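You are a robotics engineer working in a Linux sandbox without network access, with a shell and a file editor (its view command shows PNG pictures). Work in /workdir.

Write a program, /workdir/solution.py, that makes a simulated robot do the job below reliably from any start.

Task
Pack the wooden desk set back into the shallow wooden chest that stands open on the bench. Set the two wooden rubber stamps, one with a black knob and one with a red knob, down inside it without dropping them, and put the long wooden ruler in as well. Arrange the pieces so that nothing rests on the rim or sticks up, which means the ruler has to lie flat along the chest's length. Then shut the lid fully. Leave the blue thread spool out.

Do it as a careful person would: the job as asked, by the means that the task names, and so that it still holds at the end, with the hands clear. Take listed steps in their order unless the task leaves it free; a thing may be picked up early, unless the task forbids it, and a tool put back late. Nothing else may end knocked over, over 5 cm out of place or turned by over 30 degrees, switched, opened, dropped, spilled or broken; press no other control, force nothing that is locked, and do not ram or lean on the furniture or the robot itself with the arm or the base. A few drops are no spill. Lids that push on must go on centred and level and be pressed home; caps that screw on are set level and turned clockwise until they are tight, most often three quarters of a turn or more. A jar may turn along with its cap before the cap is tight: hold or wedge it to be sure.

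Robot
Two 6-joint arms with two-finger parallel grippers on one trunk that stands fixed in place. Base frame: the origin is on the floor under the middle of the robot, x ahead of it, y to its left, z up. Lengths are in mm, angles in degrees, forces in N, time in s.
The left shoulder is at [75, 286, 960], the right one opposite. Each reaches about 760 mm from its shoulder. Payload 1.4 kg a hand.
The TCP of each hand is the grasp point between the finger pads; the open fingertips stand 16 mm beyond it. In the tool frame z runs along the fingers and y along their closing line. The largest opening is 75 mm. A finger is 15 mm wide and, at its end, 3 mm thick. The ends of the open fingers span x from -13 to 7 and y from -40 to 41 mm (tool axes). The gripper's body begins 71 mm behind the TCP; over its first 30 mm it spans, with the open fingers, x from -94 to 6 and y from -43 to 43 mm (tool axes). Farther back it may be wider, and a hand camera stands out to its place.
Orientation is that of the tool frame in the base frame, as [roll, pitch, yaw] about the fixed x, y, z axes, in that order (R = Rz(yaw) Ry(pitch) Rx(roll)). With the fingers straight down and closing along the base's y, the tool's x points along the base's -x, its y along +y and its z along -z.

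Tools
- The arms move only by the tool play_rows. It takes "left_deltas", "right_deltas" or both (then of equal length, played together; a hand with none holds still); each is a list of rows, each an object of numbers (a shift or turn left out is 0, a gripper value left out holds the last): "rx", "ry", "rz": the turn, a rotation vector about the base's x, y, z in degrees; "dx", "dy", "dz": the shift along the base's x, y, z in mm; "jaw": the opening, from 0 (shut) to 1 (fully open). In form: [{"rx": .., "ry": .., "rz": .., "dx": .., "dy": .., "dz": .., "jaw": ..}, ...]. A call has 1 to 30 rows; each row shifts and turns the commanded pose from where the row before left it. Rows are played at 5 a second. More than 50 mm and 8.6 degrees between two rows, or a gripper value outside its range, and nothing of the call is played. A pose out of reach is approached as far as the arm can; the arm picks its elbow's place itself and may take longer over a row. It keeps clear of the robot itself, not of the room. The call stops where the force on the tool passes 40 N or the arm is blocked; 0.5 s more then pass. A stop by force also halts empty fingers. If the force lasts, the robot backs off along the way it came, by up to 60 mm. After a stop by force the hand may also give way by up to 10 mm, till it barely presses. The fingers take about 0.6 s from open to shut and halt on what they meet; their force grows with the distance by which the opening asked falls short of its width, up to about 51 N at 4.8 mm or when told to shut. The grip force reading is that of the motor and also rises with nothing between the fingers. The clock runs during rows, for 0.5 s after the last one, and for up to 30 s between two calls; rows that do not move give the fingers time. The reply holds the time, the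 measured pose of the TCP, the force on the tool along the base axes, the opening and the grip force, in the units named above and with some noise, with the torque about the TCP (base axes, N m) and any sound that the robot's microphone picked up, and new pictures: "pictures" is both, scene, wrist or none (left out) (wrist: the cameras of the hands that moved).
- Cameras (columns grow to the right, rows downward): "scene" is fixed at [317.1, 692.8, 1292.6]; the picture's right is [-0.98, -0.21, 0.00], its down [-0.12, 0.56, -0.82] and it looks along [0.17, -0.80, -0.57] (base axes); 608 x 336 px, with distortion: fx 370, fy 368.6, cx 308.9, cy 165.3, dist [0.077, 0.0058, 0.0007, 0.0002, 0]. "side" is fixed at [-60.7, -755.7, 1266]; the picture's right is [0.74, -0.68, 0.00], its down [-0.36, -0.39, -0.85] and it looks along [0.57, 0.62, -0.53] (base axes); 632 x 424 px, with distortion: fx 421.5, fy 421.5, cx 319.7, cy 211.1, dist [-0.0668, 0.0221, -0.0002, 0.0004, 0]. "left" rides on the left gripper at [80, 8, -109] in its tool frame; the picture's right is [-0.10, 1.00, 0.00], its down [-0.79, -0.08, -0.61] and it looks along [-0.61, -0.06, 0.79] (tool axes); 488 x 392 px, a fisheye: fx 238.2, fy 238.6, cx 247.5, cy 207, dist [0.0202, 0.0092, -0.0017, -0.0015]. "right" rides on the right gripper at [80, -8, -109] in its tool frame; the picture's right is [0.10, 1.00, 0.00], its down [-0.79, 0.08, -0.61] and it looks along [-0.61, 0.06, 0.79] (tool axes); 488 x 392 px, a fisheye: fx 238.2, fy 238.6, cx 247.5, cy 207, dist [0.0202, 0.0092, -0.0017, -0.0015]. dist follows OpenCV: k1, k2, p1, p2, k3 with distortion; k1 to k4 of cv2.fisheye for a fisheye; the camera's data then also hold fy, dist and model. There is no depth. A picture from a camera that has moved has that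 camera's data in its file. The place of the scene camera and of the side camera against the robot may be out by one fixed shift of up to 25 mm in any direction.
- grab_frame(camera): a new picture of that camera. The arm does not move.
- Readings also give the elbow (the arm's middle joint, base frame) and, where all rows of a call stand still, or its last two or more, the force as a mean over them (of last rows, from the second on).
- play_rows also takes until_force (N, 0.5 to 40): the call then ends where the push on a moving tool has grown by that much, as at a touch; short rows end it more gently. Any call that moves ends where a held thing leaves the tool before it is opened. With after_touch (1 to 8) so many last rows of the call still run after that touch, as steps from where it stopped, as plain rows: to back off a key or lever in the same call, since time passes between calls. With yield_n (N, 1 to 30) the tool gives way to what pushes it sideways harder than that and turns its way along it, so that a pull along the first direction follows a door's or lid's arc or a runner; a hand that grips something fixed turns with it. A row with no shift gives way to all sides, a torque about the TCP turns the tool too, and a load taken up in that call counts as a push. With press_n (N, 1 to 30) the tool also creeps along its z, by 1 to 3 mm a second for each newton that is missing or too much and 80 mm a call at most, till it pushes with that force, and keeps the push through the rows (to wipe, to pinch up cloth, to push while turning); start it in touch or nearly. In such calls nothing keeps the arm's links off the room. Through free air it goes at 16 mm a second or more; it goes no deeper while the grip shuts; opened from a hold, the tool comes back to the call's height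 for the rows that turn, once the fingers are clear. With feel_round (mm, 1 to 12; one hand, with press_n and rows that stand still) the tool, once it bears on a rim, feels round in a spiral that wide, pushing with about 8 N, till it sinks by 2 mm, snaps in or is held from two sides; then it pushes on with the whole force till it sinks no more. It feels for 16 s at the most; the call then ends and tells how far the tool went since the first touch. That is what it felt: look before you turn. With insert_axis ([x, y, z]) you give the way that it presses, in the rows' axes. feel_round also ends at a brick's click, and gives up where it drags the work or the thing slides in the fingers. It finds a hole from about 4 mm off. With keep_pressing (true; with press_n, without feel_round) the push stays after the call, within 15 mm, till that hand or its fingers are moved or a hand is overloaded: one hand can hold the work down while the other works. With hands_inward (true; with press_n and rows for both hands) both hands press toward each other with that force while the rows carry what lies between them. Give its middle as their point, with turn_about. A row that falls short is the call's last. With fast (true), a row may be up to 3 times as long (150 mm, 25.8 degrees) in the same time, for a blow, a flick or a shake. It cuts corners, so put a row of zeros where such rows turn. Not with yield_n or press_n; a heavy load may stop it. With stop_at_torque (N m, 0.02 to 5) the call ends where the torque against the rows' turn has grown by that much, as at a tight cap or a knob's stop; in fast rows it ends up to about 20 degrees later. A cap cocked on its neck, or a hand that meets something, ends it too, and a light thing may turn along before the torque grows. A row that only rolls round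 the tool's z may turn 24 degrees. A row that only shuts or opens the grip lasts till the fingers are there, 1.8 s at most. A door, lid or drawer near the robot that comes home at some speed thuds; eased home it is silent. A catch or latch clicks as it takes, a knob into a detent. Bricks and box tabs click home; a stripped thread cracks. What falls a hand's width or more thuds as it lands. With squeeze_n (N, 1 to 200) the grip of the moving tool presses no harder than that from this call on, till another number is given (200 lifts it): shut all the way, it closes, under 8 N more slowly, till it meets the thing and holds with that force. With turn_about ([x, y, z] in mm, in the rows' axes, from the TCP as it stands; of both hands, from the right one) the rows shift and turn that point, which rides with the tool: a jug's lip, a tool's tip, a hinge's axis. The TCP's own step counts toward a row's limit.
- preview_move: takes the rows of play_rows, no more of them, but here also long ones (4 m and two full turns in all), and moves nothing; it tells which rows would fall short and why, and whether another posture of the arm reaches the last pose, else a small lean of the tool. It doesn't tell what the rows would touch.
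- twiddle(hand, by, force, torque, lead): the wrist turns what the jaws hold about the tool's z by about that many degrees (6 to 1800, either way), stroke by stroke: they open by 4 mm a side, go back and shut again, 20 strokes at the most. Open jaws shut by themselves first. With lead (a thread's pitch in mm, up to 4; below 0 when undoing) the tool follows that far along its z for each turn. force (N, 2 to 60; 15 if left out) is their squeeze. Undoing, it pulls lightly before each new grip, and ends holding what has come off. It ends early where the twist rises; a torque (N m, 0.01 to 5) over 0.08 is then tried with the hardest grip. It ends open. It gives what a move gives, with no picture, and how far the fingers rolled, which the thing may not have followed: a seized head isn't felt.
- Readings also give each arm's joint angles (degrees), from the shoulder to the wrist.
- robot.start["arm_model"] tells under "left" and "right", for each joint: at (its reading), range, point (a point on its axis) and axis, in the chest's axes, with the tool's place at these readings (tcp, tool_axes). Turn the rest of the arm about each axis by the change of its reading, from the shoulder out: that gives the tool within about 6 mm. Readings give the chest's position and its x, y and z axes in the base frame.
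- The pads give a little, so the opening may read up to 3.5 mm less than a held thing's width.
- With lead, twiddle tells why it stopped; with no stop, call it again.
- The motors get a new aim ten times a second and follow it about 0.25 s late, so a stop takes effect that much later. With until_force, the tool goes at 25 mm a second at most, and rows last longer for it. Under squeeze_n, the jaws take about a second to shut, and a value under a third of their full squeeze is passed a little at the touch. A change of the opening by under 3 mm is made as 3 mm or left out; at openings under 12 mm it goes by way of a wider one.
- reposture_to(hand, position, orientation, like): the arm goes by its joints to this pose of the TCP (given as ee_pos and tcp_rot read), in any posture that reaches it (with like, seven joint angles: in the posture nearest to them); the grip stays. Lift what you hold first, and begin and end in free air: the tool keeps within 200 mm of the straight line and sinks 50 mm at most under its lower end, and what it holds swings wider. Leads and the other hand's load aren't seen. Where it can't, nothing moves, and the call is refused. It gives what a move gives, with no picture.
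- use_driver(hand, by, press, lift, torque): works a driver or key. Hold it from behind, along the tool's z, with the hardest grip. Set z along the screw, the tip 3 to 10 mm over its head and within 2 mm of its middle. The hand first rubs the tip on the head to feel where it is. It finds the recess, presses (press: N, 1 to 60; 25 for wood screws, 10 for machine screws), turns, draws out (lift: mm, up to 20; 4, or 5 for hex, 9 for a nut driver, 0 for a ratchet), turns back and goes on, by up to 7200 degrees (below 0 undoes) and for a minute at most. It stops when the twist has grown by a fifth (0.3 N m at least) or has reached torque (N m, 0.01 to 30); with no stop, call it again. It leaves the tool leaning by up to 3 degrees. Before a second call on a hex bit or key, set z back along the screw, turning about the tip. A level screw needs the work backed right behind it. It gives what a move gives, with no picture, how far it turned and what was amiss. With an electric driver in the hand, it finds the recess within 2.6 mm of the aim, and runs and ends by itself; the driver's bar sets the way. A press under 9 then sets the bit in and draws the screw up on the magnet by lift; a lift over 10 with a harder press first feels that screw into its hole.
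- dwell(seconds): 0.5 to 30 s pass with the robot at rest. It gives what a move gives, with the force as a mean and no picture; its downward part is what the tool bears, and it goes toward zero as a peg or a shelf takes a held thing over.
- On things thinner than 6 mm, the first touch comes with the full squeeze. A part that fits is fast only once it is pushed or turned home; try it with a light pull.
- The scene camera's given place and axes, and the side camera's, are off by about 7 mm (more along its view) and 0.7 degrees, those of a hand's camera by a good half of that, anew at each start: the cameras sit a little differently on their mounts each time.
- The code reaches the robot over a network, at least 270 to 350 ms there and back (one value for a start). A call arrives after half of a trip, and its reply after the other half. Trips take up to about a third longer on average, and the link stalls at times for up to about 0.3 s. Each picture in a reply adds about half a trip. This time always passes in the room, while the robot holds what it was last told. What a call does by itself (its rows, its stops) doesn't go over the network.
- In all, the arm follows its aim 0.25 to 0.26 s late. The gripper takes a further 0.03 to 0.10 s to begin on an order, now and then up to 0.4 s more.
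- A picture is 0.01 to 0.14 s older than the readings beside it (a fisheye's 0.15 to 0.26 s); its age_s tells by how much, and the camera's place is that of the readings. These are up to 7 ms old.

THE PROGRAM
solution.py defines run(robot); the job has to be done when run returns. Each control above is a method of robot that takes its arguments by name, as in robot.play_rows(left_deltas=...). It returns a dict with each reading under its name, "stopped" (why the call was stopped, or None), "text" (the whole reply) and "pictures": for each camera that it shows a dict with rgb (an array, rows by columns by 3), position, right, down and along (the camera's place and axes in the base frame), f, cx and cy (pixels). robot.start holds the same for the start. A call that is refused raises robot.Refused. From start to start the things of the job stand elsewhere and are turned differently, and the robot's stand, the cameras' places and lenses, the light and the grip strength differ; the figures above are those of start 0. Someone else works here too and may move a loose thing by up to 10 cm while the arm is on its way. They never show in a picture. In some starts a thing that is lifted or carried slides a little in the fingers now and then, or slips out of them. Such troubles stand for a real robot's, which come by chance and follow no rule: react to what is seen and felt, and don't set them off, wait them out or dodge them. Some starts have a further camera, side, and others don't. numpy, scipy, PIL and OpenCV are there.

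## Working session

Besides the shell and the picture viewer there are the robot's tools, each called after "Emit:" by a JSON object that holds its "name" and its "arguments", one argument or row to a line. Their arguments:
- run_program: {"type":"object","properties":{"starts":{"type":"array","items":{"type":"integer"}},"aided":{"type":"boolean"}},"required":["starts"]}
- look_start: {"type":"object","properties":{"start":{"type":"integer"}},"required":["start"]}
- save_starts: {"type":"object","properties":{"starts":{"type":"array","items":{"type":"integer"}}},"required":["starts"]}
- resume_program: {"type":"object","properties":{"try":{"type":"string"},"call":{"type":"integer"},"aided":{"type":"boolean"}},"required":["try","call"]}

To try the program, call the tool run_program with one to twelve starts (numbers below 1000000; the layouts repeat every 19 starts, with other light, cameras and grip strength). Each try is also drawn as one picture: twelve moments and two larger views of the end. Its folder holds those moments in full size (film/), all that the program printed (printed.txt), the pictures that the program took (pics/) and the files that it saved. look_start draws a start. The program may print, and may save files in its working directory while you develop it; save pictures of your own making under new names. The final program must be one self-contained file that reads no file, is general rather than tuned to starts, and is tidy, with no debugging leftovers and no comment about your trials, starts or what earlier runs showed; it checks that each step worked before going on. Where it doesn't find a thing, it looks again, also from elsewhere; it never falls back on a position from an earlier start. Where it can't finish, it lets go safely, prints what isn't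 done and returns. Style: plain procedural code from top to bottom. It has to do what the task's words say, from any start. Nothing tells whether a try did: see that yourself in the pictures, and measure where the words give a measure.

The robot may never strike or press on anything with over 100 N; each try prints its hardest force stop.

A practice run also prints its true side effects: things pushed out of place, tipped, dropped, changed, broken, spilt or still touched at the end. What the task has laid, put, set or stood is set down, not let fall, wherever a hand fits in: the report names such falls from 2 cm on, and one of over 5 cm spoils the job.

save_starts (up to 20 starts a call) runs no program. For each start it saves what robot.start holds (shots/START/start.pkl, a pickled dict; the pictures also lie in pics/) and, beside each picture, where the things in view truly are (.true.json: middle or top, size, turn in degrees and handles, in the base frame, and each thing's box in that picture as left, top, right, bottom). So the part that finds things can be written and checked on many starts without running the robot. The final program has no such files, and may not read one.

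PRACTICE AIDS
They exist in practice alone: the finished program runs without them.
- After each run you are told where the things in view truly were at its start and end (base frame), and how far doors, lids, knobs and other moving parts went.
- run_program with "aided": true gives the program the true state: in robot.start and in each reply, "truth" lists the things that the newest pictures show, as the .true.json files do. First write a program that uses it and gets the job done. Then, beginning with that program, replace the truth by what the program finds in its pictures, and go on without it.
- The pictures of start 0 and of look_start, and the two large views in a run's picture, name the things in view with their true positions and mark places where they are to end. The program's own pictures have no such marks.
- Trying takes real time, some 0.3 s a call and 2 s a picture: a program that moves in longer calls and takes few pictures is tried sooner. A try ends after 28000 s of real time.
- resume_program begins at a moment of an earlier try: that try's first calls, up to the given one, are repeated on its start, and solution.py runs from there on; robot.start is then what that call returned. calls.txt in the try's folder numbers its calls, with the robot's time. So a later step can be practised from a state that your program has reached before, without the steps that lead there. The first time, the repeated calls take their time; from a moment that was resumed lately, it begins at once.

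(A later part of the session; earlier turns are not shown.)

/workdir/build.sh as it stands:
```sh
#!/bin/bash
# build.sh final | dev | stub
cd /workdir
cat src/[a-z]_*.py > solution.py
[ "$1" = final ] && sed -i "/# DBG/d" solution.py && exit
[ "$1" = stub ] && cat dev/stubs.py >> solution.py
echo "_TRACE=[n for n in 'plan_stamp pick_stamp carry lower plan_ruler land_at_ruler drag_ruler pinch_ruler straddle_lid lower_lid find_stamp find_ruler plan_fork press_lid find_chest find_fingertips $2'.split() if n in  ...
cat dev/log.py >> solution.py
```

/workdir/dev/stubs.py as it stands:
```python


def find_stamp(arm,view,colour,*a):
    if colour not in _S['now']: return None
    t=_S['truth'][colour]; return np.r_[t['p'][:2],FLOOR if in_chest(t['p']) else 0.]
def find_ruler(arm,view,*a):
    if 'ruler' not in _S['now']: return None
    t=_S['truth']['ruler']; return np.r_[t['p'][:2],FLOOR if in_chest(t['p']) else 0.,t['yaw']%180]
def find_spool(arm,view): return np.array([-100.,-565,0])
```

Emit:
{"name": "run_program", "arguments": {
  "starts": [1007,1008,1009,1010,1011,1012,1013,1014,1015,1016]
}}

```text
start 1007: the program ran to its end; ended at 437 s after 196 calls; force stops 0; side effects: none; picture: runs/031_start1007/film.png
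truly, at the start (base frame, mm): rubber stamp middle [440.0, -240.0, 492.0], turned -90.0 degrees; silverware chest top [540.0, 85.0, 468.0], turned -90.0 degrees; rubber stamp middle [440.0, -360.0, 492.0], turned -90.0 degrees; ruler middle [540.0, -340.0, 456.0], turned -90.0 degrees; silverware chest lid middle [693.0, 85.0, 681.0], turned to 92.0 degrees (shut 0.0, open 92.0)
truly, at the end (base frame, mm): rubber stamp middle [595.0, -75.0, 504.0], turned -91.0 degrees; silverware chest top [540.0, 85.0, 468.0], turned -90.0 degrees; rubber stamp middle [603.0, 245.0, 504.0], turned -2.0 degrees; ruler middle [510.0, 33.0, 468.0], turned -89.0 degrees; silverware chest lid middle [540.0, 85.0, 555.0], turned to -0.0 degrees (shut 0.0, open 92.0)
truly, parts that move: silverware chest lid turns from 0 (shut) to 92 (open) degrees: 92 at the start, -0 to 92 on the way, -0 at the end; box corner sash lock turns from 0 (shut) to 80 (open) degrees: -0 at the start, -0 to -0 on the way, -0 at the end
Done: the stamps and the ruler are in the chest, and its lid is shut.

start 1008: the program ran to its end; ended at 449 s after 201 calls; force stops 0; side effects: none; picture: runs/031_start1008/film.png
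truly, at the start (base frame, mm): rubber stamp middle [440.0, -140.0, 492.0], turned -90.0 degrees; silverware chest top [540.0, 185.0, 468.0], turned -90.0 degrees; rubber stamp middle [440.0, -260.0, 492.0], turned -90.0 degrees; ruler middle [540.0, -240.0, 456.0], turned -90.0 degrees; silverware chest lid middle [693.0, 185.0, 681.0], turned to 92.0 degrees (shut 0.0, open 92.0)
truly, at the end (base frame, mm): rubber stamp middle [592.0, 120.0, 504.0], turned -75.0 degrees; silverware chest top [540.0, 185.0, 468.0], turned -90.0 degrees; rubber stamp middle [596.0, 259.0, 504.0], turned -43.0 degrees; ruler middle [513.0, 133.0, 468.0], turned -90.0 degrees; silverware chest lid middle [540.0, 185.0, 555.0], turned to -0.0 degrees (shut 0.0, open 92.0)
truly, parts that move: silverware chest lid turns from 0 (shut) to 92 (open) degrees: 92 at the start, -0 to 92 on the way, -0 at the end; box corner sash lock turns from 0 (shut) to 80 (open) degrees: -0 at the start, -0 to -0 on the way, -0 at the end
Done: the stamps and the ruler are in the chest, and its lid is shut.

start 1009: the program ran to its end; ended at 473 s after 204 calls; force stops 0; side effects: none; picture: runs/031_start1009/film.png
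truly, at the start (base frame, mm): rubber stamp middle [440.0, -140.0, 492.0], turned -90.0 degrees; silverware chest top [540.0, 185.0, 468.0], turned -90.0 degrees; rubber stamp middle [440.0, -260.0, 492.0], turned -90.0 degrees; ruler middle [540.0, -240.0, 456.0], turned -90.0 degrees; silverware chest lid middle [693.0, 185.0, 681.0], turned to 92.0 degrees (shut 0.0, open 92.0)
truly, at the end (base frame, mm): rubber stamp middle [598.0, 117.0, 504.0], turned -75.0 degrees; silverware chest top [540.0, 185.0, 468.0], turned -90.0 degrees; rubber stamp middle [599.0, 254.0, 504.0], turned -75.0 degrees; ruler middle [515.0, 130.0, 468.0], turned -90.0 degrees; silverware chest lid middle [540.0, 185.0, 555.0], turned to -0.0 degrees (shut 0.0, open 92.0)
truly, parts that move: silverware chest lid turns from 0 (shut) to 92 (open) degrees: 92 at the start, -0 to 92 on the way, -0 at the end; box corner sash lock turns from 0 (shut) to 80 (open) degrees: -0 at the start, -0 to -0 on the way, -0 at the end
Done: the stamps and the ruler are in the chest, and its lid is shut.

start 1010: the program ran to its end; ended at 444 s after 190 calls; force stops 0; side effects: none; picture: runs/031_start1010/film.png
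truly, at the start (base frame, mm): rubber stamp middle [440.0, -240.0, 492.0], turned -90.0 degrees; silverware chest top [540.0, 85.0, 468.0], turned -90.0 degrees; rubber stamp middle [440.0, -360.0, 492.0], turned -90.0 degrees; ruler middle [540.0, -340.0, 456.0], turned -90.0 degrees; silverware chest lid middle [693.0, 85.0, 681.0], turned to 92.0 degrees (shut 0.0, open 92.0)
truly, at the end (base frame, mm): rubber stamp middle [594.0, -76.0, 504.0], turned -91.0 degrees; silverware chest top [540.0, 85.0, 468.0], turned -90.0 degrees; rubber stamp middle [597.0, 247.0, 504.0], turned -3.0 degrees; ruler middle [524.0, 30.0, 468.0], turned -89.0 degrees; silverware chest lid middle [540.0, 85.0, 555.0], turned to -0.0 degrees (shut 0.0, open 92.0)
truly, parts that move: silverware chest lid turns from 0 (shut) to 92 (open) degrees: 92 at the start, -0 to 92 on the way, -0 at the end; box corner sash lock turns from 0 (shut) to 80 (open) degrees: -0 at the start, -0 to -0 on the way, -0 at the end
Done: the stamps and the ruler are in the chest, and its lid is shut.

start 1011: the program ran to its end; ended at 330 s after 147 calls; force stops 0; side effects: none; picture: runs/031_start1011/film.png
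truly, at the start (base frame, mm): rubber stamp middle [340.0, -240.0, 492.0], turned -90.0 degrees; silverware chest top [440.0, 85.0, 468.0], turned -90.0 degrees; rubber stamp middle [340.0, -360.0, 492.0], turned -90.0 degrees; ruler middle [440.0, -340.0, 456.0], turned -90.0 degrees; silverware chest lid middle [593.0, 85.0, 681.0], turned to 92.0 degrees (shut 0.0, open 92.0)
truly, at the end (base frame, mm): rubber stamp middle [496.0, 17.0, 504.0], turned -65.0 degrees; silverware chest top [440.0, 85.0, 468.0], turned -90.0 degrees; rubber stamp middle [493.0, -74.0, 504.0], turned -97.0 degrees; ruler middle [395.0, 36.0, 468.0], turned -90.0 degrees; silverware chest lid middle [440.0, 85.0, 555.0], turned to -0.0 degrees (shut 0.0, open 92.0)
truly, parts that move: silverware chest lid turns from 0 (shut) to 92 (open) degrees: 92 at the start, -0 to 92 on the way, -0 at the end; box corner sash lock turns from 0 (shut) to 80 (open) degrees: -0 at the start, -0 to -0 on the way, -0 at the end
Done: the stamps and the ruler are in the chest, and its lid is shut.

start 1012: the program ran to its end; ended at 293 s after 138 calls; force stops 0; side effects: none; picture: runs/031_start1012/film.png
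truly, at the start (base frame, mm): rubber stamp middle [340.0, -290.0, 492.0], turned -90.0 degrees; silverware chest top [440.0, 35.0, 468.0], turned -90.0 degrees; rubber stamp middle [340.0, -410.0, 492.0], turned -90.0 degrees; ruler middle [440.0, -390.0, 456.0], turned -90.0 degrees; silverware chest lid middle [593.0, 35.0, 681.0], turned to 92.0 degrees (shut 0.0, open 92.0)
truly, at the end (base frame, mm): rubber stamp middle [492.0, -35.0, 504.0], turned -75.0 degrees; silverware chest top [440.0, 35.0, 468.0], turned -90.0 degrees; rubber stamp middle [496.0, -122.0, 504.0], turned -76.0 degrees; ruler middle [391.0, -14.0, 468.0], turned -91.0 degrees; silverware chest lid middle [440.0, 35.0, 555.0], turned to -0.0 degrees (shut 0.0, open 92.0)
truly, parts that move: silverware chest lid turns from 0 (shut) to 92 (open) degrees: 92 at the start, -0 to 92 on the way, -0 at the end; box corner sash lock turns from 0 (shut) to 80 (open) degrees: -0 at the start, -0 to -0 on the way, -0 at the end; box corner window crank turns from 0 (shut) to 2160 (open) degrees: -0 at the start, -0 to -0 on the way, -0 at the end
Done: the stamps and the ruler are in the chest, and its lid is shut.

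start 1013: the program ran to its end; ended at 330 s after 152 calls; force stops 0; side effects: none; picture: runs/031_start1013/film.png
truly, at the start (base frame, mm): rubber stamp middle [340.0, -340.0, 492.0], turned -90.0 degrees; silverware chest top [440.0, -15.0, 468.0], turned -90.0 degrees; rubber stamp middle [340.0, -460.0, 492.0], turned -90.0 degrees; ruler middle [440.0, -440.0, 456.0], turned -90.0 degrees; silverware chest lid middle [593.0, -15.0, 681.0], turned to 92.0 degrees (shut 0.0, open 92.0)
truly, at the end (base frame, mm): rubber stamp middle [494.0, -86.0, 504.0], turned -69.0 degrees; silverware chest top [440.0, -15.0, 468.0], turned -90.0 degrees; rubber stamp middle [493.0, 52.0, 504.0], turned -20.0 degrees; ruler middle [388.0, -66.0, 468.0], turned -90.0 degrees; silverware chest lid middle [440.0, -15.0, 555.0], turned to -0.0 degrees (shut 0.0, open 92.0)
truly, parts that move: silverware chest lid turns from 0 (shut) to 92 (open) degrees: 92 at the start, -0 to 92 on the way, -0 at the end; box corner sash lock turns from 0 (shut) to 80 (open) degrees: -0 at the start, -0 to -0 on the way, -0 at the end
Done: the stamps and the ruler are in the chest, and its lid is shut.

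start 1014: the program ran to its end; ended at 311 s after 141 calls; force stops 0; side effects: none; picture: runs/031_start1014/film.png
truly, at the start (base frame, mm): rubber stamp middle [390.0, -240.0, 492.0], turned -90.0 degrees; silverware chest top [490.0, 85.0, 468.0], turned -90.0 degrees; rubber stamp middle [390.0, -360.0, 492.0], turned -90.0 degrees; ruler middle [490.0, -340.0, 456.0], turned -90.0 degrees; silverware chest lid middle [643.0, 85.0, 681.0], turned to 92.0 degrees (shut 0.0, open 92.0)
truly, at the end (base frame, mm): rubber stamp middle [548.0, 14.0, 504.0], turned -66.0 degrees; silverware chest top [490.0, 85.0, 468.0], turned -90.0 degrees; rubber stamp middle [548.0, -74.0, 504.0], turned -84.0 degrees; ruler middle [464.0, 41.0, 468.0], turned -90.0 degrees; silverware chest lid middle [490.0, 85.0, 555.0], turned to -0.0 degrees (shut 0.0, open 92.0)
truly, parts that move: silverware chest lid turns from 0 (shut) to 92 (open) degrees: 92 at the start, -0 to 92 on the way, -0 at the end; box corner sash lock turns from 0 (shut) to 80 (open) degrees: -0 at the start, -0 to -0 on the way, -0 at the end
Done: the stamps and the ruler are in the chest, and its lid is shut.

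start 1015: the program ran to its end; ended at 415 s after 189 calls; force stops 0; side effects: none; picture: runs/031_start1015/film.png
truly, at the start (base frame, mm): rubber stamp middle [440.0, -240.0, 492.0], turned -90.0 degrees; silverware chest top [540.0, 85.0, 468.0], turned -90.0 degrees; rubber stamp middle [440.0, -360.0, 492.0], turned -90.0 degrees; ruler middle [540.0, -340.0, 456.0], turned -90.0 degrees; silverware chest lid middle [693.0, 85.0, 681.0], turned to 92.0 degrees (shut 0.0, open 92.0)
truly, at the end (base frame, mm): rubber stamp middle [595.0, -77.0, 504.0], turned -91.0 degrees; silverware chest top [540.0, 85.0, 468.0], turned -90.0 degrees; rubber stamp middle [599.0, 154.0, 504.0], turned -41.0 degrees; ruler middle [512.0, 39.0, 468.0], turned -89.0 degrees; silverware chest lid middle [540.0, 85.0, 555.0], turned to -0.0 degrees (shut 0.0, open 92.0)
truly, parts that move: silverware chest lid turns from 0 (shut) to 92 (open) degrees: 92 at the start, -0 to 92 on the way, -0 at the end; box corner sash lock turns from 0 (shut) to 80 (open) degrees: -0 at the start, -0 to -0 on the way, -0 at the end
Done: the stamps and the ruler are in the chest, and its lid is shut.

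start 1016: the program ran to its end; ended at 415 s after 184 calls; force stops 0; side effects: none; picture: runs/031_start1016/film.png
truly, at the start (base frame, mm): rubber stamp middle [440.0, -240.0, 492.0], turned -90.0 degrees; silverware chest top [540.0, 85.0, 468.0], turned -90.0 degrees; rubber stamp middle [440.0, -360.0, 492.0], turned -90.0 degrees; ruler middle [540.0, -340.0, 456.0], turned -90.0 degrees; silverware chest lid middle [693.0, 85.0, 681.0], turned to 92.0 degrees (shut 0.0, open 92.0)
truly, at the end (base frame, mm): rubber stamp middle [597.0, -74.0, 504.0], turned -91.0 degrees; silverware chest top [540.0, 85.0, 468.0], turned -90.0 degrees; rubber stamp middle [597.0, 154.0, 504.0], turned -40.0 degrees; ruler middle [513.0, 32.0, 468.0], turned -90.0 degrees; silverware chest lid middle [540.0, 85.0, 555.0], turned to -0.0 degrees (shut 0.0, open 92.0)
truly, parts that move: silverware chest lid turns from 0 (shut) to 92 (open) degrees: 92 at the start, -0 to 92 on the way, -0 at the end; box corner sash lock turns from 0 (shut) to 80 (open) degrees: -0 at the start, -0 to -0 on the way, -0 at the end
Done: the stamps and the ruler are in the chest, and its lid is shut.
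```

View /workdir/runs/031_start1007/film.png

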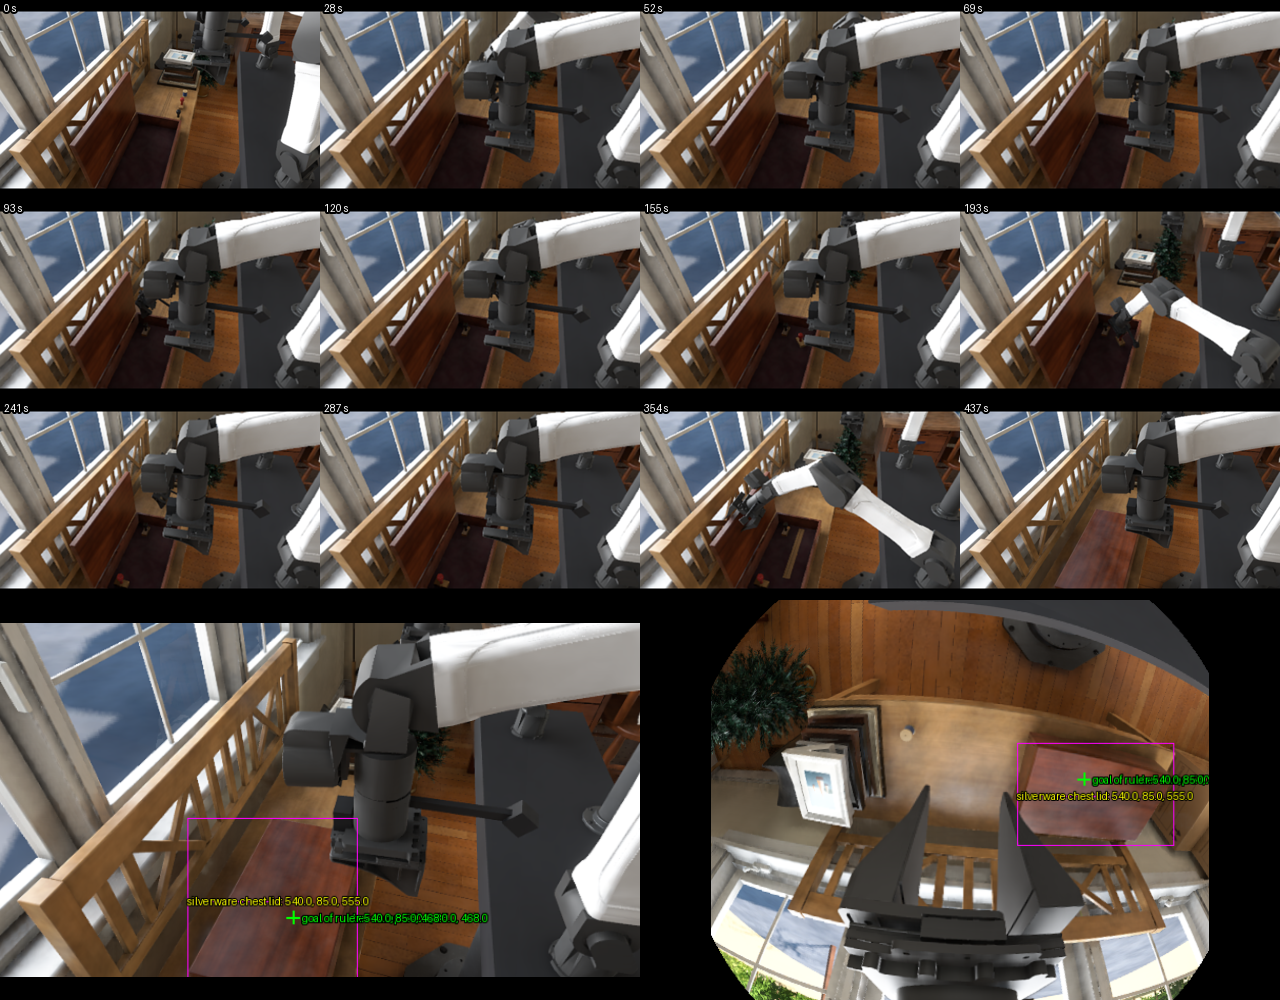

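Emit:
{"name": "run_program", "arguments": {
  "starts": [1017,1018,1019,1020,1021,1022,1023,1024,1025]
}}

```text
start 1017: the program ran to its end; ended at 485 s after 212 calls; force stops 0; side effects: none; picture: runs/032_start1017/film.png
truly, at the start (base frame, mm): rubber stamp middle [440.0, -140.0, 492.0], turned -90.0 degrees; silverware chest top [540.0, 185.0, 468.0], turned -90.0 degrees; rubber stamp middle [440.0, -260.0, 492.0], turned -90.0 degrees; ruler middle [540.0, -240.0, 456.0], turned -90.0 degrees; silverware chest lid middle [693.0, 185.0, 681.0], turned to 92.0 degrees (shut 0.0, open 92.0)
truly, at the end (base frame, mm): rubber stamp middle [598.0, 254.0, 504.0], turned -62.0 degrees; silverware chest top [540.0, 185.0, 468.0], turned -90.0 degrees; rubber stamp middle [600.0, 344.0, 504.0], turned -20.0 degrees; ruler middle [522.0, 138.0, 468.0], turned -89.0 degrees; silverware chest lid middle [540.0, 185.0, 555.0], turned to -0.0 degrees (shut 0.0, open 92.0)
truly, parts that move: silverware chest lid turns from 0 (shut) to 92 (open) degrees: 92 at the start, -0 to 92 on the way, -0 at the end; box corner sash lock turns from 0 (shut) to 80 (open) degrees: -0 at the start, -0 to -0 on the way, -0 at the end
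Done: the stamps and the ruler are in the chest, and its lid is shut.

start 1018: the program ran to its end; ended at 690 s after 284 calls; force stops 0; side effects: none; picture: runs/032_start1018/film.png
truly, at the start (base frame, mm): rubber stamp middle [440.0, -140.0, 492.0], turned -90.0 degrees; silverware chest top [540.0, 185.0, 468.0], turned -90.0 degrees; rubber stamp middle [440.0, -260.0, 492.0], turned -90.0 degrees; ruler middle [540.0, -240.0, 456.0], turned -90.0 degrees; silverware chest lid middle [693.0, 185.0, 681.0], turned to 92.0 degrees (shut 0.0, open 92.0)
truly, at the end (base frame, mm): rubber stamp middle [598.0, 114.0, 504.0], turned -75.0 degrees; silverware chest top [540.0, 185.0, 468.0], turned -90.0 degrees; rubber stamp middle [590.0, 255.0, 504.0], turned -61.0 degrees; ruler middle [509.0, 119.0, 468.0], turned -90.0 degrees; silverware chest lid middle [540.0, 185.0, 555.0], turned to -0.0 degrees (shut 0.0, open 92.0)
truly, parts that move: silverware chest lid turns from 0 (shut) to 92 (open) degrees: 92 at the start, -0 to 92 on the way, -0 at the end; box corner sash lock turns from 0 (shut) to 80 (open) degrees: -0 at the start, -0 to -0 on the way, -0 at the end
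Done: the stamps and the ruler are in the chest, and its lid is shut.

start 1019: the program ran to its end; ended at 317 s after 140 calls; force stops 0; side effects: none; picture: runs/032_start1019/film.png
truly, at the start (base frame, mm): rubber stamp middle [340.0, -240.0, 492.0], turned -90.0 degrees; silverware chest top [440.0, 85.0, 468.0], turned -90.0 degrees; rubber stamp middle [340.0, -360.0, 492.0], turned -90.0 degrees; ruler middle [440.0, -340.0, 456.0], turned -90.0 degrees; silverware chest lid middle [593.0, 85.0, 681.0], turned to 92.0 degrees (shut 0.0, open 92.0)
truly, at the end (base frame, mm): rubber stamp middle [493.0, 14.0, 504.0], turned -65.0 degrees; silverware chest top [440.0, 85.0, 468.0], turned -90.0 degrees; rubber stamp middle [493.0, -72.0, 504.0], turned -96.0 degrees; ruler middle [391.0, 39.0, 468.0], turned -90.0 degrees; silverware chest lid middle [440.0, 85.0, 555.0], turned to -0.0 degrees (shut 0.0, open 92.0)
truly, parts that move: silverware chest lid turns from 0 (shut) to 92 (open) degrees: 92 at the start, -0 to 92 on the way, -0 at the end; box corner sash lock turns from 0 (shut) to 80 (open) degrees: -0 at the start, -0 to -0 on the way, -0 at the end
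Done: the stamps and the ruler are in the chest, and its lid is shut.

start 1020: the program ran to its end; ended at 429 s after 187 calls; force stops 0; side effects: none; picture: runs/032_start1020/film.png
truly, at the start (base frame, mm): rubber stamp middle [440.0, -240.0, 492.0], turned -90.0 degrees; silverware chest top [540.0, 85.0, 468.0], turned -90.0 degrees; rubber stamp middle [440.0, -360.0, 492.0], turned -90.0 degrees; ruler middle [540.0, -340.0, 456.0], turned -90.0 degrees; silverware chest lid middle [693.0, 85.0, 681.0], turned to 92.0 degrees (shut 0.0, open 92.0)
truly, at the end (base frame, mm): rubber stamp middle [596.0, -76.0, 504.0], turned -91.0 degrees; silverware chest top [540.0, 85.0, 468.0], turned -90.0 degrees; rubber stamp middle [596.0, 154.0, 504.0], turned -56.0 degrees; ruler middle [509.0, 34.0, 468.0], turned -89.0 degrees; silverware chest lid middle [540.0, 85.0, 555.0], turned to -0.0 degrees (shut 0.0, open 92.0)
truly, parts that move: silverware chest lid turns from 0 (shut) to 92 (open) degrees: 92 at the start, -0 to 92 on the way, -0 at the end; box corner sash lock turns from 0 (shut) to 80 (open) degrees: -0 at the start, -0 to -0 on the way, -0 at the end
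Done: the stamps and the ruler are in the chest, and its lid is shut.

start 1021: the program ran to its end; ended at 476 s after 213 calls; force stops 0; side effects: none; picture: runs/032_start1021/film.png
truly, at the start (base frame, mm): rubber stamp middle [440.0, -140.0, 492.0], turned -90.0 degrees; silverware chest top [540.0, 185.0, 468.0], turned -90.0 degrees; rubber stamp middle [440.0, -260.0, 492.0], turned -90.0 degrees; ruler middle [540.0, -240.0, 456.0], turned -90.0 degrees; silverware chest lid middle [693.0, 185.0, 681.0], turned to 92.0 degrees (shut 0.0, open 92.0)
truly, at the end (base frame, mm): rubber stamp middle [595.0, 260.0, 504.0], turned -78.0 degrees; silverware chest top [540.0, 185.0, 468.0], turned -90.0 degrees; rubber stamp middle [598.0, 344.0, 504.0], turned -51.0 degrees; ruler middle [514.0, 133.0, 468.0], turned -90.0 degrees; silverware chest lid middle [540.0, 185.0, 555.0], turned to -0.0 degrees (shut 0.0, open 92.0)
truly, parts that move: silverware chest lid turns from 0 (shut) to 92 (open) degrees: 92 at the start, -0 to 92 on the way, -0 at the end; box corner sash lock turns from 0 (shut) to 80 (open) degrees: -0 at the start, -0 to -0 on the way, -0 at the end
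Done: the stamps and the ruler are in the chest, and its lid is shut.

start 1022: the program ran to its end; ended at 302 s after 141 calls; force stops 0; side effects: none; picture: runs/032_start1022/film.png
truly, at the start (base frame, mm): rubber stamp middle [340.0, -240.0, 492.0], turned -90.0 degrees; silverware chest top [440.0, 85.0, 468.0], turned -90.0 degrees; rubber stamp middle [340.0, -360.0, 492.0], turned -90.0 degrees; ruler middle [440.0, -340.0, 456.0], turned -90.0 degrees; silverware chest lid middle [593.0, 85.0, 681.0], turned to 92.0 degrees (shut 0.0, open 92.0)
truly, at the end (base frame, mm): rubber stamp middle [495.0, 13.0, 504.0], turned -95.0 degrees; silverware chest top [440.0, 85.0, 468.0], turned -90.0 degrees; rubber stamp middle [492.0, -71.0, 504.0], turned -94.0 degrees; ruler middle [390.0, 40.0, 468.0], turned -91.0 degrees; silverware chest lid middle [440.0, 85.0, 555.0], turned to -0.0 degrees (shut 0.0, open 92.0)
truly, parts that move: silverware chest lid turns from 0 (shut) to 92 (open) degrees: 92 at the start, -0 to 92 on the way, -0 at the end; box corner sash lock turns from 0 (shut) to 80 (open) degrees: -0 at the start, -0 to -0 on the way, -0 at the end
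Done: the stamps and the ruler are in the chest, and its lid is shut.

start 1023: the program ran to its end; ended at 303 s after 141 calls; force stops 0; side effects: none; picture: runs/032_start1023/film.png
truly, at the start (base frame, mm): rubber stamp middle [340.0, -240.0, 492.0], turned -90.0 degrees; silverware chest top [440.0, 85.0, 468.0], turned -90.0 degrees; rubber stamp middle [340.0, -360.0, 492.0], turned -90.0 degrees; ruler middle [440.0, -340.0, 456.0], turned -90.0 degrees; silverware chest lid middle [593.0, 85.0, 681.0], turned to 92.0 degrees (shut 0.0, open 92.0)
truly, at the end (base frame, mm): rubber stamp middle [494.0, 14.0, 504.0], turned -96.0 degrees; silverware chest top [440.0, 85.0, 468.0], turned -90.0 degrees; rubber stamp middle [500.0, -73.0, 504.0], turned -95.0 degrees; ruler middle [390.0, 44.0, 468.0], turned -91.0 degrees; silverware chest lid middle [440.0, 85.0, 555.0], turned to -0.0 degrees (shut 0.0, open 92.0)
truly, parts that move: silverware chest lid turns from 0 (shut) to 92 (open) degrees: 92 at the start, -0 to 92 on the way, -0 at the end; box corner sash lock turns from 0 (shut) to 80 (open) degrees: -0 at the start, -0 to -0 on the way, -0 at the end
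Done: the stamps and the ruler are in the chest, and its lid is shut.

start 1024: the program ran to its end; ended at 454 s after 196 calls; force stops 0; side effects: none; picture: runs/032_start1024/film.png
truly, at the start (base frame, mm): rubber stamp middle [440.0, -140.0, 492.0], turned -90.0 degrees; silverware chest top [540.0, 185.0, 468.0], turned -90.0 degrees; rubber stamp middle [440.0, -260.0, 492.0], turned -90.0 degrees; ruler middle [540.0, -240.0, 456.0], turned -90.0 degrees; silverware chest lid middle [693.0, 185.0, 681.0], turned to 92.0 degrees (shut 0.0, open 92.0)
truly, at the end (base frame, mm): rubber stamp middle [607.0, 115.0, 504.0], turned -76.0 degrees; silverware chest top [540.0, 185.0, 468.0], turned -90.0 degrees; rubber stamp middle [601.0, 253.0, 504.0], turned -44.0 degrees; ruler middle [524.0, 140.0, 468.0], turned -89.0 degrees; silverware chest lid middle [540.0, 185.0, 555.0], turned to -0.0 degrees (shut 0.0, open 92.0)
truly, parts that move: silverware chest lid turns from 0 (shut) to 92 (open) degrees: 92 at the start, -0 to 92 on the way, -0 at the end; box corner sash lock turns from 0 (shut) to 80 (open) degrees: -0 at the start, -0 to -0 on the way, -0 at the end
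Done: the stamps and the ruler are in the chest, and its lid is shut.

start 1025: the program ran to its end; ended at 444 s after 195 calls; force stops 0; side effects: none; picture: runs/032_start1025/film.png
truly, at the start (base frame, mm): rubber stamp middle [440.0, -240.0, 492.0], turned -90.0 degrees; silverware chest top [540.0, 85.0, 468.0], turned -90.0 degrees; rubber stamp middle [440.0, -360.0, 492.0], turned -90.0 degrees; ruler middle [540.0, -340.0, 456.0], turned -90.0 degrees; silverware chest lid middle [693.0, 85.0, 681.0], turned to 92.0 degrees (shut 0.0, open 92.0)
truly, at the end (base frame, mm): rubber stamp middle [592.0, -76.0, 504.0], turned -90.0 degrees; silverware chest top [540.0, 85.0, 468.0], turned -90.0 degrees; rubber stamp middle [595.0, 156.0, 504.0], turned -41.0 degrees; ruler middle [510.0, 36.0, 468.0], turned -90.0 degrees; silverware chest lid middle [540.0, 85.0, 555.0], turned to -0.0 degrees (shut 0.0, open 92.0)
truly, parts that move: silverware chest lid turns from 0 (shut) to 92 (open) degrees: 92 at the start, -0 to 92 on the way, -0 at the end; box corner sash lock turns from 0 (shut) to 80 (open) degrees: -0 at the start, -0 to -0 on the way, -0 at the end
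Done: the stamps and the ruler are in the chest, and its lid is shut.
```

```bash
cd /workdir && ls runs/032_start1018 && head -c 1500 runs/032_start1018/calls.txt; echo; for d in runs/031_* runs/032_*; do echo "$d thud=$(grep -ci thud $d/calls.txt) stop=$(grep -ci 'stop' $d/calls.txt) slip=$(grep -ci 'slip\|left the' $d/calls.txt) pics=$(ls $d/pics/*.png 2>/dev/null| wc -l)"; done
```

```text
calls.txt
film
film.png
pics
printed.txt
solution.py
1 3.4 s play_rows
2 6.6 s play_rows
3 7.6 s play_rows
4 10.8 s play_rows
5 11.8 s play_rows
6 15.1 s play_rows
7 16.2 s play_rows
8 19.9 s play_rows
9 23.9 s play_rows
10 24.9 s play_rows
11 30.4 s play_rows
12 31.5 s play_rows
13 37.0 s play_rows
14 38.0 s play_rows
15 44.0 s play_rows
16 45.0 s play_rows
17 52.0 s play_rows
18 53.8 s play_rows
19 58.8 s play_rows
20 60.7 s play_rows
21 61.7 s play_rows
22 64.0 s play_rows
23 65.7 s play_rows
24 67.3 s play_rows
25 69.6 s play_rows
26 71.4 s play_rows
27 72.5 s play_rows
28 75.1 s play_rows
29 76.2 s play_rows
30 78.4 s play_rows
31 80.0 s play_rows
32 81.7 s play_rows
33 84.1 s play_rows
34 85.3 s play_rows
35 87.2 s play_rows
36 89.6 s play_rows
37 91.9 s play_rows
38 95.1 s play_rows
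39 97.5 s play_rows
40 98.6 s play_rows
41 101.3 s play_rows
42 103.6 s play_rows
43 105.6 s play_rows
44 108.3 s play_rows
45 109.3 s play_rows
46 112.4 s play_rows
47 116.2 s play_rows
48 118.1 s play_rows
49 121.9 s play_rows
50 123.8 s play_rows
51 124.8 s play_rows
52 127.2 s play_rows
53 128.8 s play_rows
54 131.1 s play_rows
55 132.7 s play_rows
56 133.8 s play_rows
57 136.4 s play_rows
58 137.5 s play_rows
59 140.5 s play_rows
60 141.8 s play_rows
61 143.6 s play_rows
62 146.3 s play_rows
63 148.5 s play_rows
64 151.8 s play_rows
65 154.2 s play_rows
66 155.2 s play_rows
67 158.1 s play_rows
68 160.4 s play_rows
69 162.4 s play_rows
70 165.1 s play_rows
71 166.1 s play_rows
72 169.5 s play_rows
73 173.5 s play_rows
74 174.8 s play_row
runs/031_start1007 thud=0 stop=0 slip=0 pics=37
runs/031_start1008 thud=0 stop=0 slip=0 pics=38
runs/031_start1009 thud=0 stop=0 slip=0 pics=37
runs/031_start1010 thud=0 stop=0 slip=0 pics=38
runs/031_start1011 thud=0 stop=0 slip=0 pics=31
runs/031_start1012 thud=0 stop=0 slip=0 pics=28
runs/031_start1013 thud=0 stop=0 slip=0 pics=31
runs/031_start1014 thud=0 stop=0 slip=0 pics=28
runs/031_start1015 thud=0 stop=0 slip=0 pics=36
runs/031_start1016 thud=0 stop=0 slip=0 pics=36
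runs/032_start1017 thud=0 stop=0 slip=0 pics=42
runs/032_start1018 thud=0 stop=0 slip=0 pics=55
runs/032_start1019 thud=0 stop=0 slip=0 pics=28
runs/032_start1020 thud=0 stop=0 slip=0 pics=36
runs/032_start1021 thud=0 stop=0 slip=0 pics=42
runs/032_start1022 thud=0 stop=0 slip=0 pics=28
runs/032_start1023 thud=0 stop=0 slip=0 pics=28
runs/032_start1024 thud=0 stop=0 slip=0 pics=37
runs/032_start1025 thud=0 stop=0 slip=0 pics=39
```

View /workdir/runs/032_start1018/film.png

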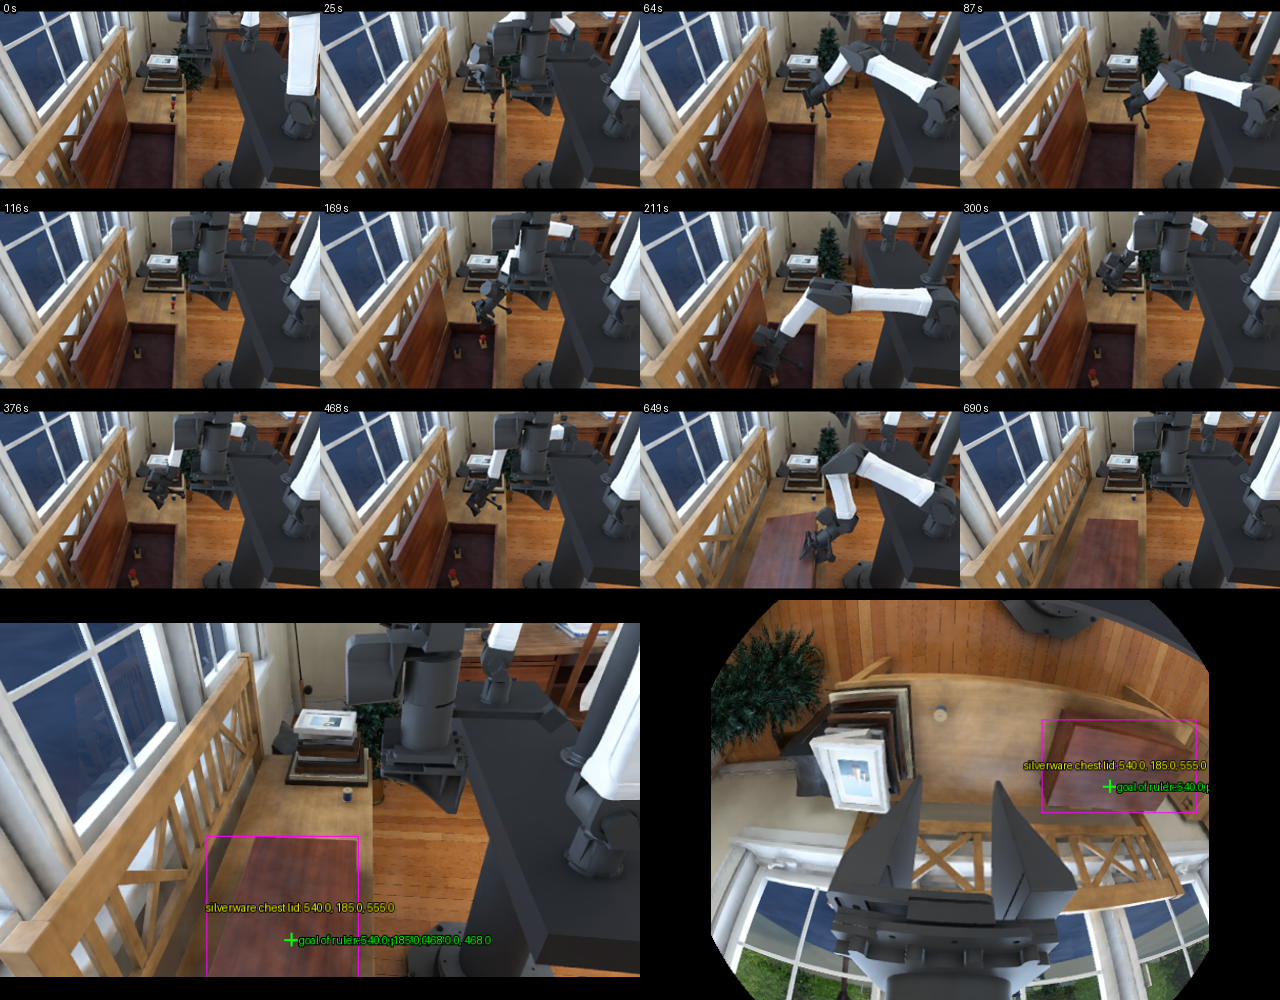

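```bash
cd /workdir && cp solution.py sol_final_032.py && ./build.sh dev && cat t70.py && cat dev/log.py | head -80
```

```text
from lib import *
import re,os
for pre in sys.argv[1:]:
  for d in sorted(glob.glob(f'/workdir/runs/{pre}*')):
    if not os.path.exists(d+'/log.pkl'): continue
    D=load_run(d); T=open(d+'/trace.txt').read().split('\n'); out=[]; n0=0
    for l in T:
        m=re.match(r'\[(\d+) [\d.]+\] (plan_ruler|pinch_ruler|drag_ruler) (.*)',l)
        if not m: continue
        n=int(m[1])
        if m[2]=='plan_ruler':
            g=re.search(r'\(\[(.*?)\],\((\d+),(\d+)\)',m[3]); n0=n
            if not g: out.append('noplan'); continue
            place=np.array(g[1].split(),float); hold=(int(g[2]),int(g[3]))
            lk=[x for x in D['looks'] if x['arm']['side']=='right' and x['n']<=n][-1]
            st=strain(lk['arm'],*pinch_pose(place,*hold))
        else:
            tr=([x for x in D['looks'] if x['n']>=n]+D['looks'][-1:])[0]['truth']['ruler']
            out.append(('P s%.0f n%d %s'%(st,n-n0,'ok' if 'True' in m[3] else 'FAIL')) if m[2]=='pinch_ruler' else 'D(%d,%d s%.0f)>(%d,%d,%d)'%(place[0],place[3],st,*tr['p'][:2],tr['yaw']%180))
    print(os.path.basename(d),int(d.split('start')[-1])%19,' | '.join(out))


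# ---- development harness
import pickle as _pk, sys as _sys
_LOG=[]; _S={'truth':{}, 'c':None,'looks':[]}
np.set_printoptions(linewidth=200,suppress=True,precision=1)
def _digest(r):
    T=r.get('truth') if isinstance(r,dict) else None
    if not T: return
    t=_S['truth']
    for e in T:
        if e['name']=='silverware chest' and 'top' in e and _S['c'] is None: _S['c']=np.array([*e['top'][:2],455.])
    c=_S['c']; st=[e for e in T if e['name']=='rubber stamp']; _S['now']=set()
    for i,e in enumerate(st):
        p=np.array(e['centre'])-c
        if len(st)==2: n=COLOURS[i]
        else: n=min(COLOURS,key=lambda k:np.linalg.norm(t[k]['p']-p) if k in t else 1e9)
        t[n]=dict(p=p,yaw=e['yaw'],tilt=e['tilt'],foot=e['foot_top_z'][0]-455); _S['now'].add(n)
    for e in T:
        if e['name']=='ruler': t['ruler']=dict(p=np.array(e['centre'])-c,yaw=e['yaw'],tilt=e['tilt'],foot=e['foot_top_z'][0]-455); _S['now'].add('ruler')
        if e['name']=='silverware chest lid': t['lid']=e['now']
        if e['name']=='silverware chest' and 'top' in e: t['chest']=(np.array(e['top'][:2])-c[:2],e['yaw'])
def _state():
    t=_S['truth']
    return ' '.join('%s(%d,%d,%d y%d t%d)'%(n[:2],*t[n]['p'][:2],t[n]['foot'],t[n]['yaw'],t[n]['tilt']) for n in('black','red','ruler') if n in t)+(' lid %s'%t['lid'] if 'lid' in t else '')+(' CHEST %s %s'%t['chest'] if 'chest' in t and (np.abs(t['chest'][0]).max()>0 or t['chest'][1]!=-90) else '')
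class _Robot:
    def __init__(s,r): s.r=r; s.start=r.start; s.Refused=r.Refused; _digest(r.start); s.n=0
    def __getattr__(s,name):
        def f(**k):
            r=getattr(s.r,name)(**k); s.n+=1; _digest(r); _S['t']=r.get('t',_S.get('t')); _S['n']=s.n
            if r.get('stopped'): _p('STOP',r['stopped'][8:90],_state())
            _watch()
            for l in r.get('text','').split('\n'):
                if 'heard' in l: _p('HEARD',l[l.index('heard'):][:80])
                elif ':' not in l[:24] and 'joints allow' not in l and 'picture' not in l and 'stopped' not in l and l.strip(): _p('NOTE',l[:170])
            _LOG.append((name,k,{a:b for a,b in r.items() if a!='pictures'}))
            return r
        return f
_OUT=[]
def _watch():
    t=_S['truth']; old=_S.setdefault('old',{})
    for n in('black','red','ruler'):
        if n in t:
            o=old.get(n); old[n]=t[n]
            if o and o['foot']<15 and t[n]['foot']<15 and np.linalg.norm(o['p']-t[n]['p'])>15: _p('MOVED',n,o['p'][:2],t[n]['p'][:2],t[n]['yaw'])
            if o and t[n]['tilt']>14 and abs(o['tilt']-t[n]['tilt'])>6 and n!='ruler': _p('TILT',n,t[n]['tilt'])
def _p(*a): _OUT.append('[%s %s] '%(_S.get('n',0),_S.get('t',0))+' '.join(str(x) for x in a))
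def _short(x):
    if isinstance(x,dict): return x['side'] if 'side' in x else ('%.2f/%.2f'%(x.get('dbg',0),x.get('dbg2',0)) if 'rgb' in x else '')
    if isinstance(x,np.ndarray): return str(x) if x.ndim==1 else 'R'
    if isinstance(x,(list,tuple)): return '('+','.join(_short(y) for y in x)+')' if len(x)<8 else '..'
    if isinstance(x,float): return '%.1f'%x
    return '' if callable(x) else str(x)
def _trace(name):
    f=globals()[name]
    def g(*a,**k):
        r=f(*a,**k); arm=a[0] if isinstance(a[0],dict) and 'side' in a[0] else None
        _p(name,*[_short(x) for x in a if not isinstance(x,list)],'->',_short(r),('at %s gap %s'%(tool_pose(arm)[0],arm['gap'])) if arm and 'find' not in name else ''); return r
    globals()[name]=g
_look=look
def look(arm,*a,**k):
    p0=tool_pose(arm)[0]; v=_look(arm,*a,**k); p1=tool_pose(arm)[0]
    _S['looks'].append(dict(n=_S['n'],arm={k:v for k,v in arm.items() if k!='robot'},view={k:x for k,x in v.items() if k in('rgb','f','fy','cx','cy','dist','camera','quality')},truth={k:x for k,x in _S['truth'].items()},caller=_sys._getframe(1).f_code.co_name))
    _p('  look#%d'%(len(_S['looks'])-1),arm['side'],p1,'q %.2f'%v['quality'],'inn',p1-p0,'gap',arm['gap'],_state()); return v
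_go=go
def go(arm,pos,rot,*a,**k):
    n=_S.get('n',0); r=_go(arm,pos,rot,*a,**k); p,R=tool_pose(arm)
    _p('    go',pos,r,'calls',_S.get('n',0)-n,'err',p-pos,turn_vector(R@rot.T)); return r
for _n in _TRACE: _trace(_n)
_run=run
def run(robot):
    try: _run(_Robot(robot))
    finally:
        _p('END',_state()); open('trace.txt','w').write('\n'.join(_OUT)+'\n')
        _pk.dump(dict(log=_LOG,looks=_S['looks'],c=_S['c']),open('log.pkl','wb'))
        print('t',_S.get('t'),'calls',_S.get('n'),'looks',len(_S['looks']),[l[:110] for l in _OUT if any(w in l for w in('STOP','HEARD','NOTE','MOVED','TILT'))][:8])
```

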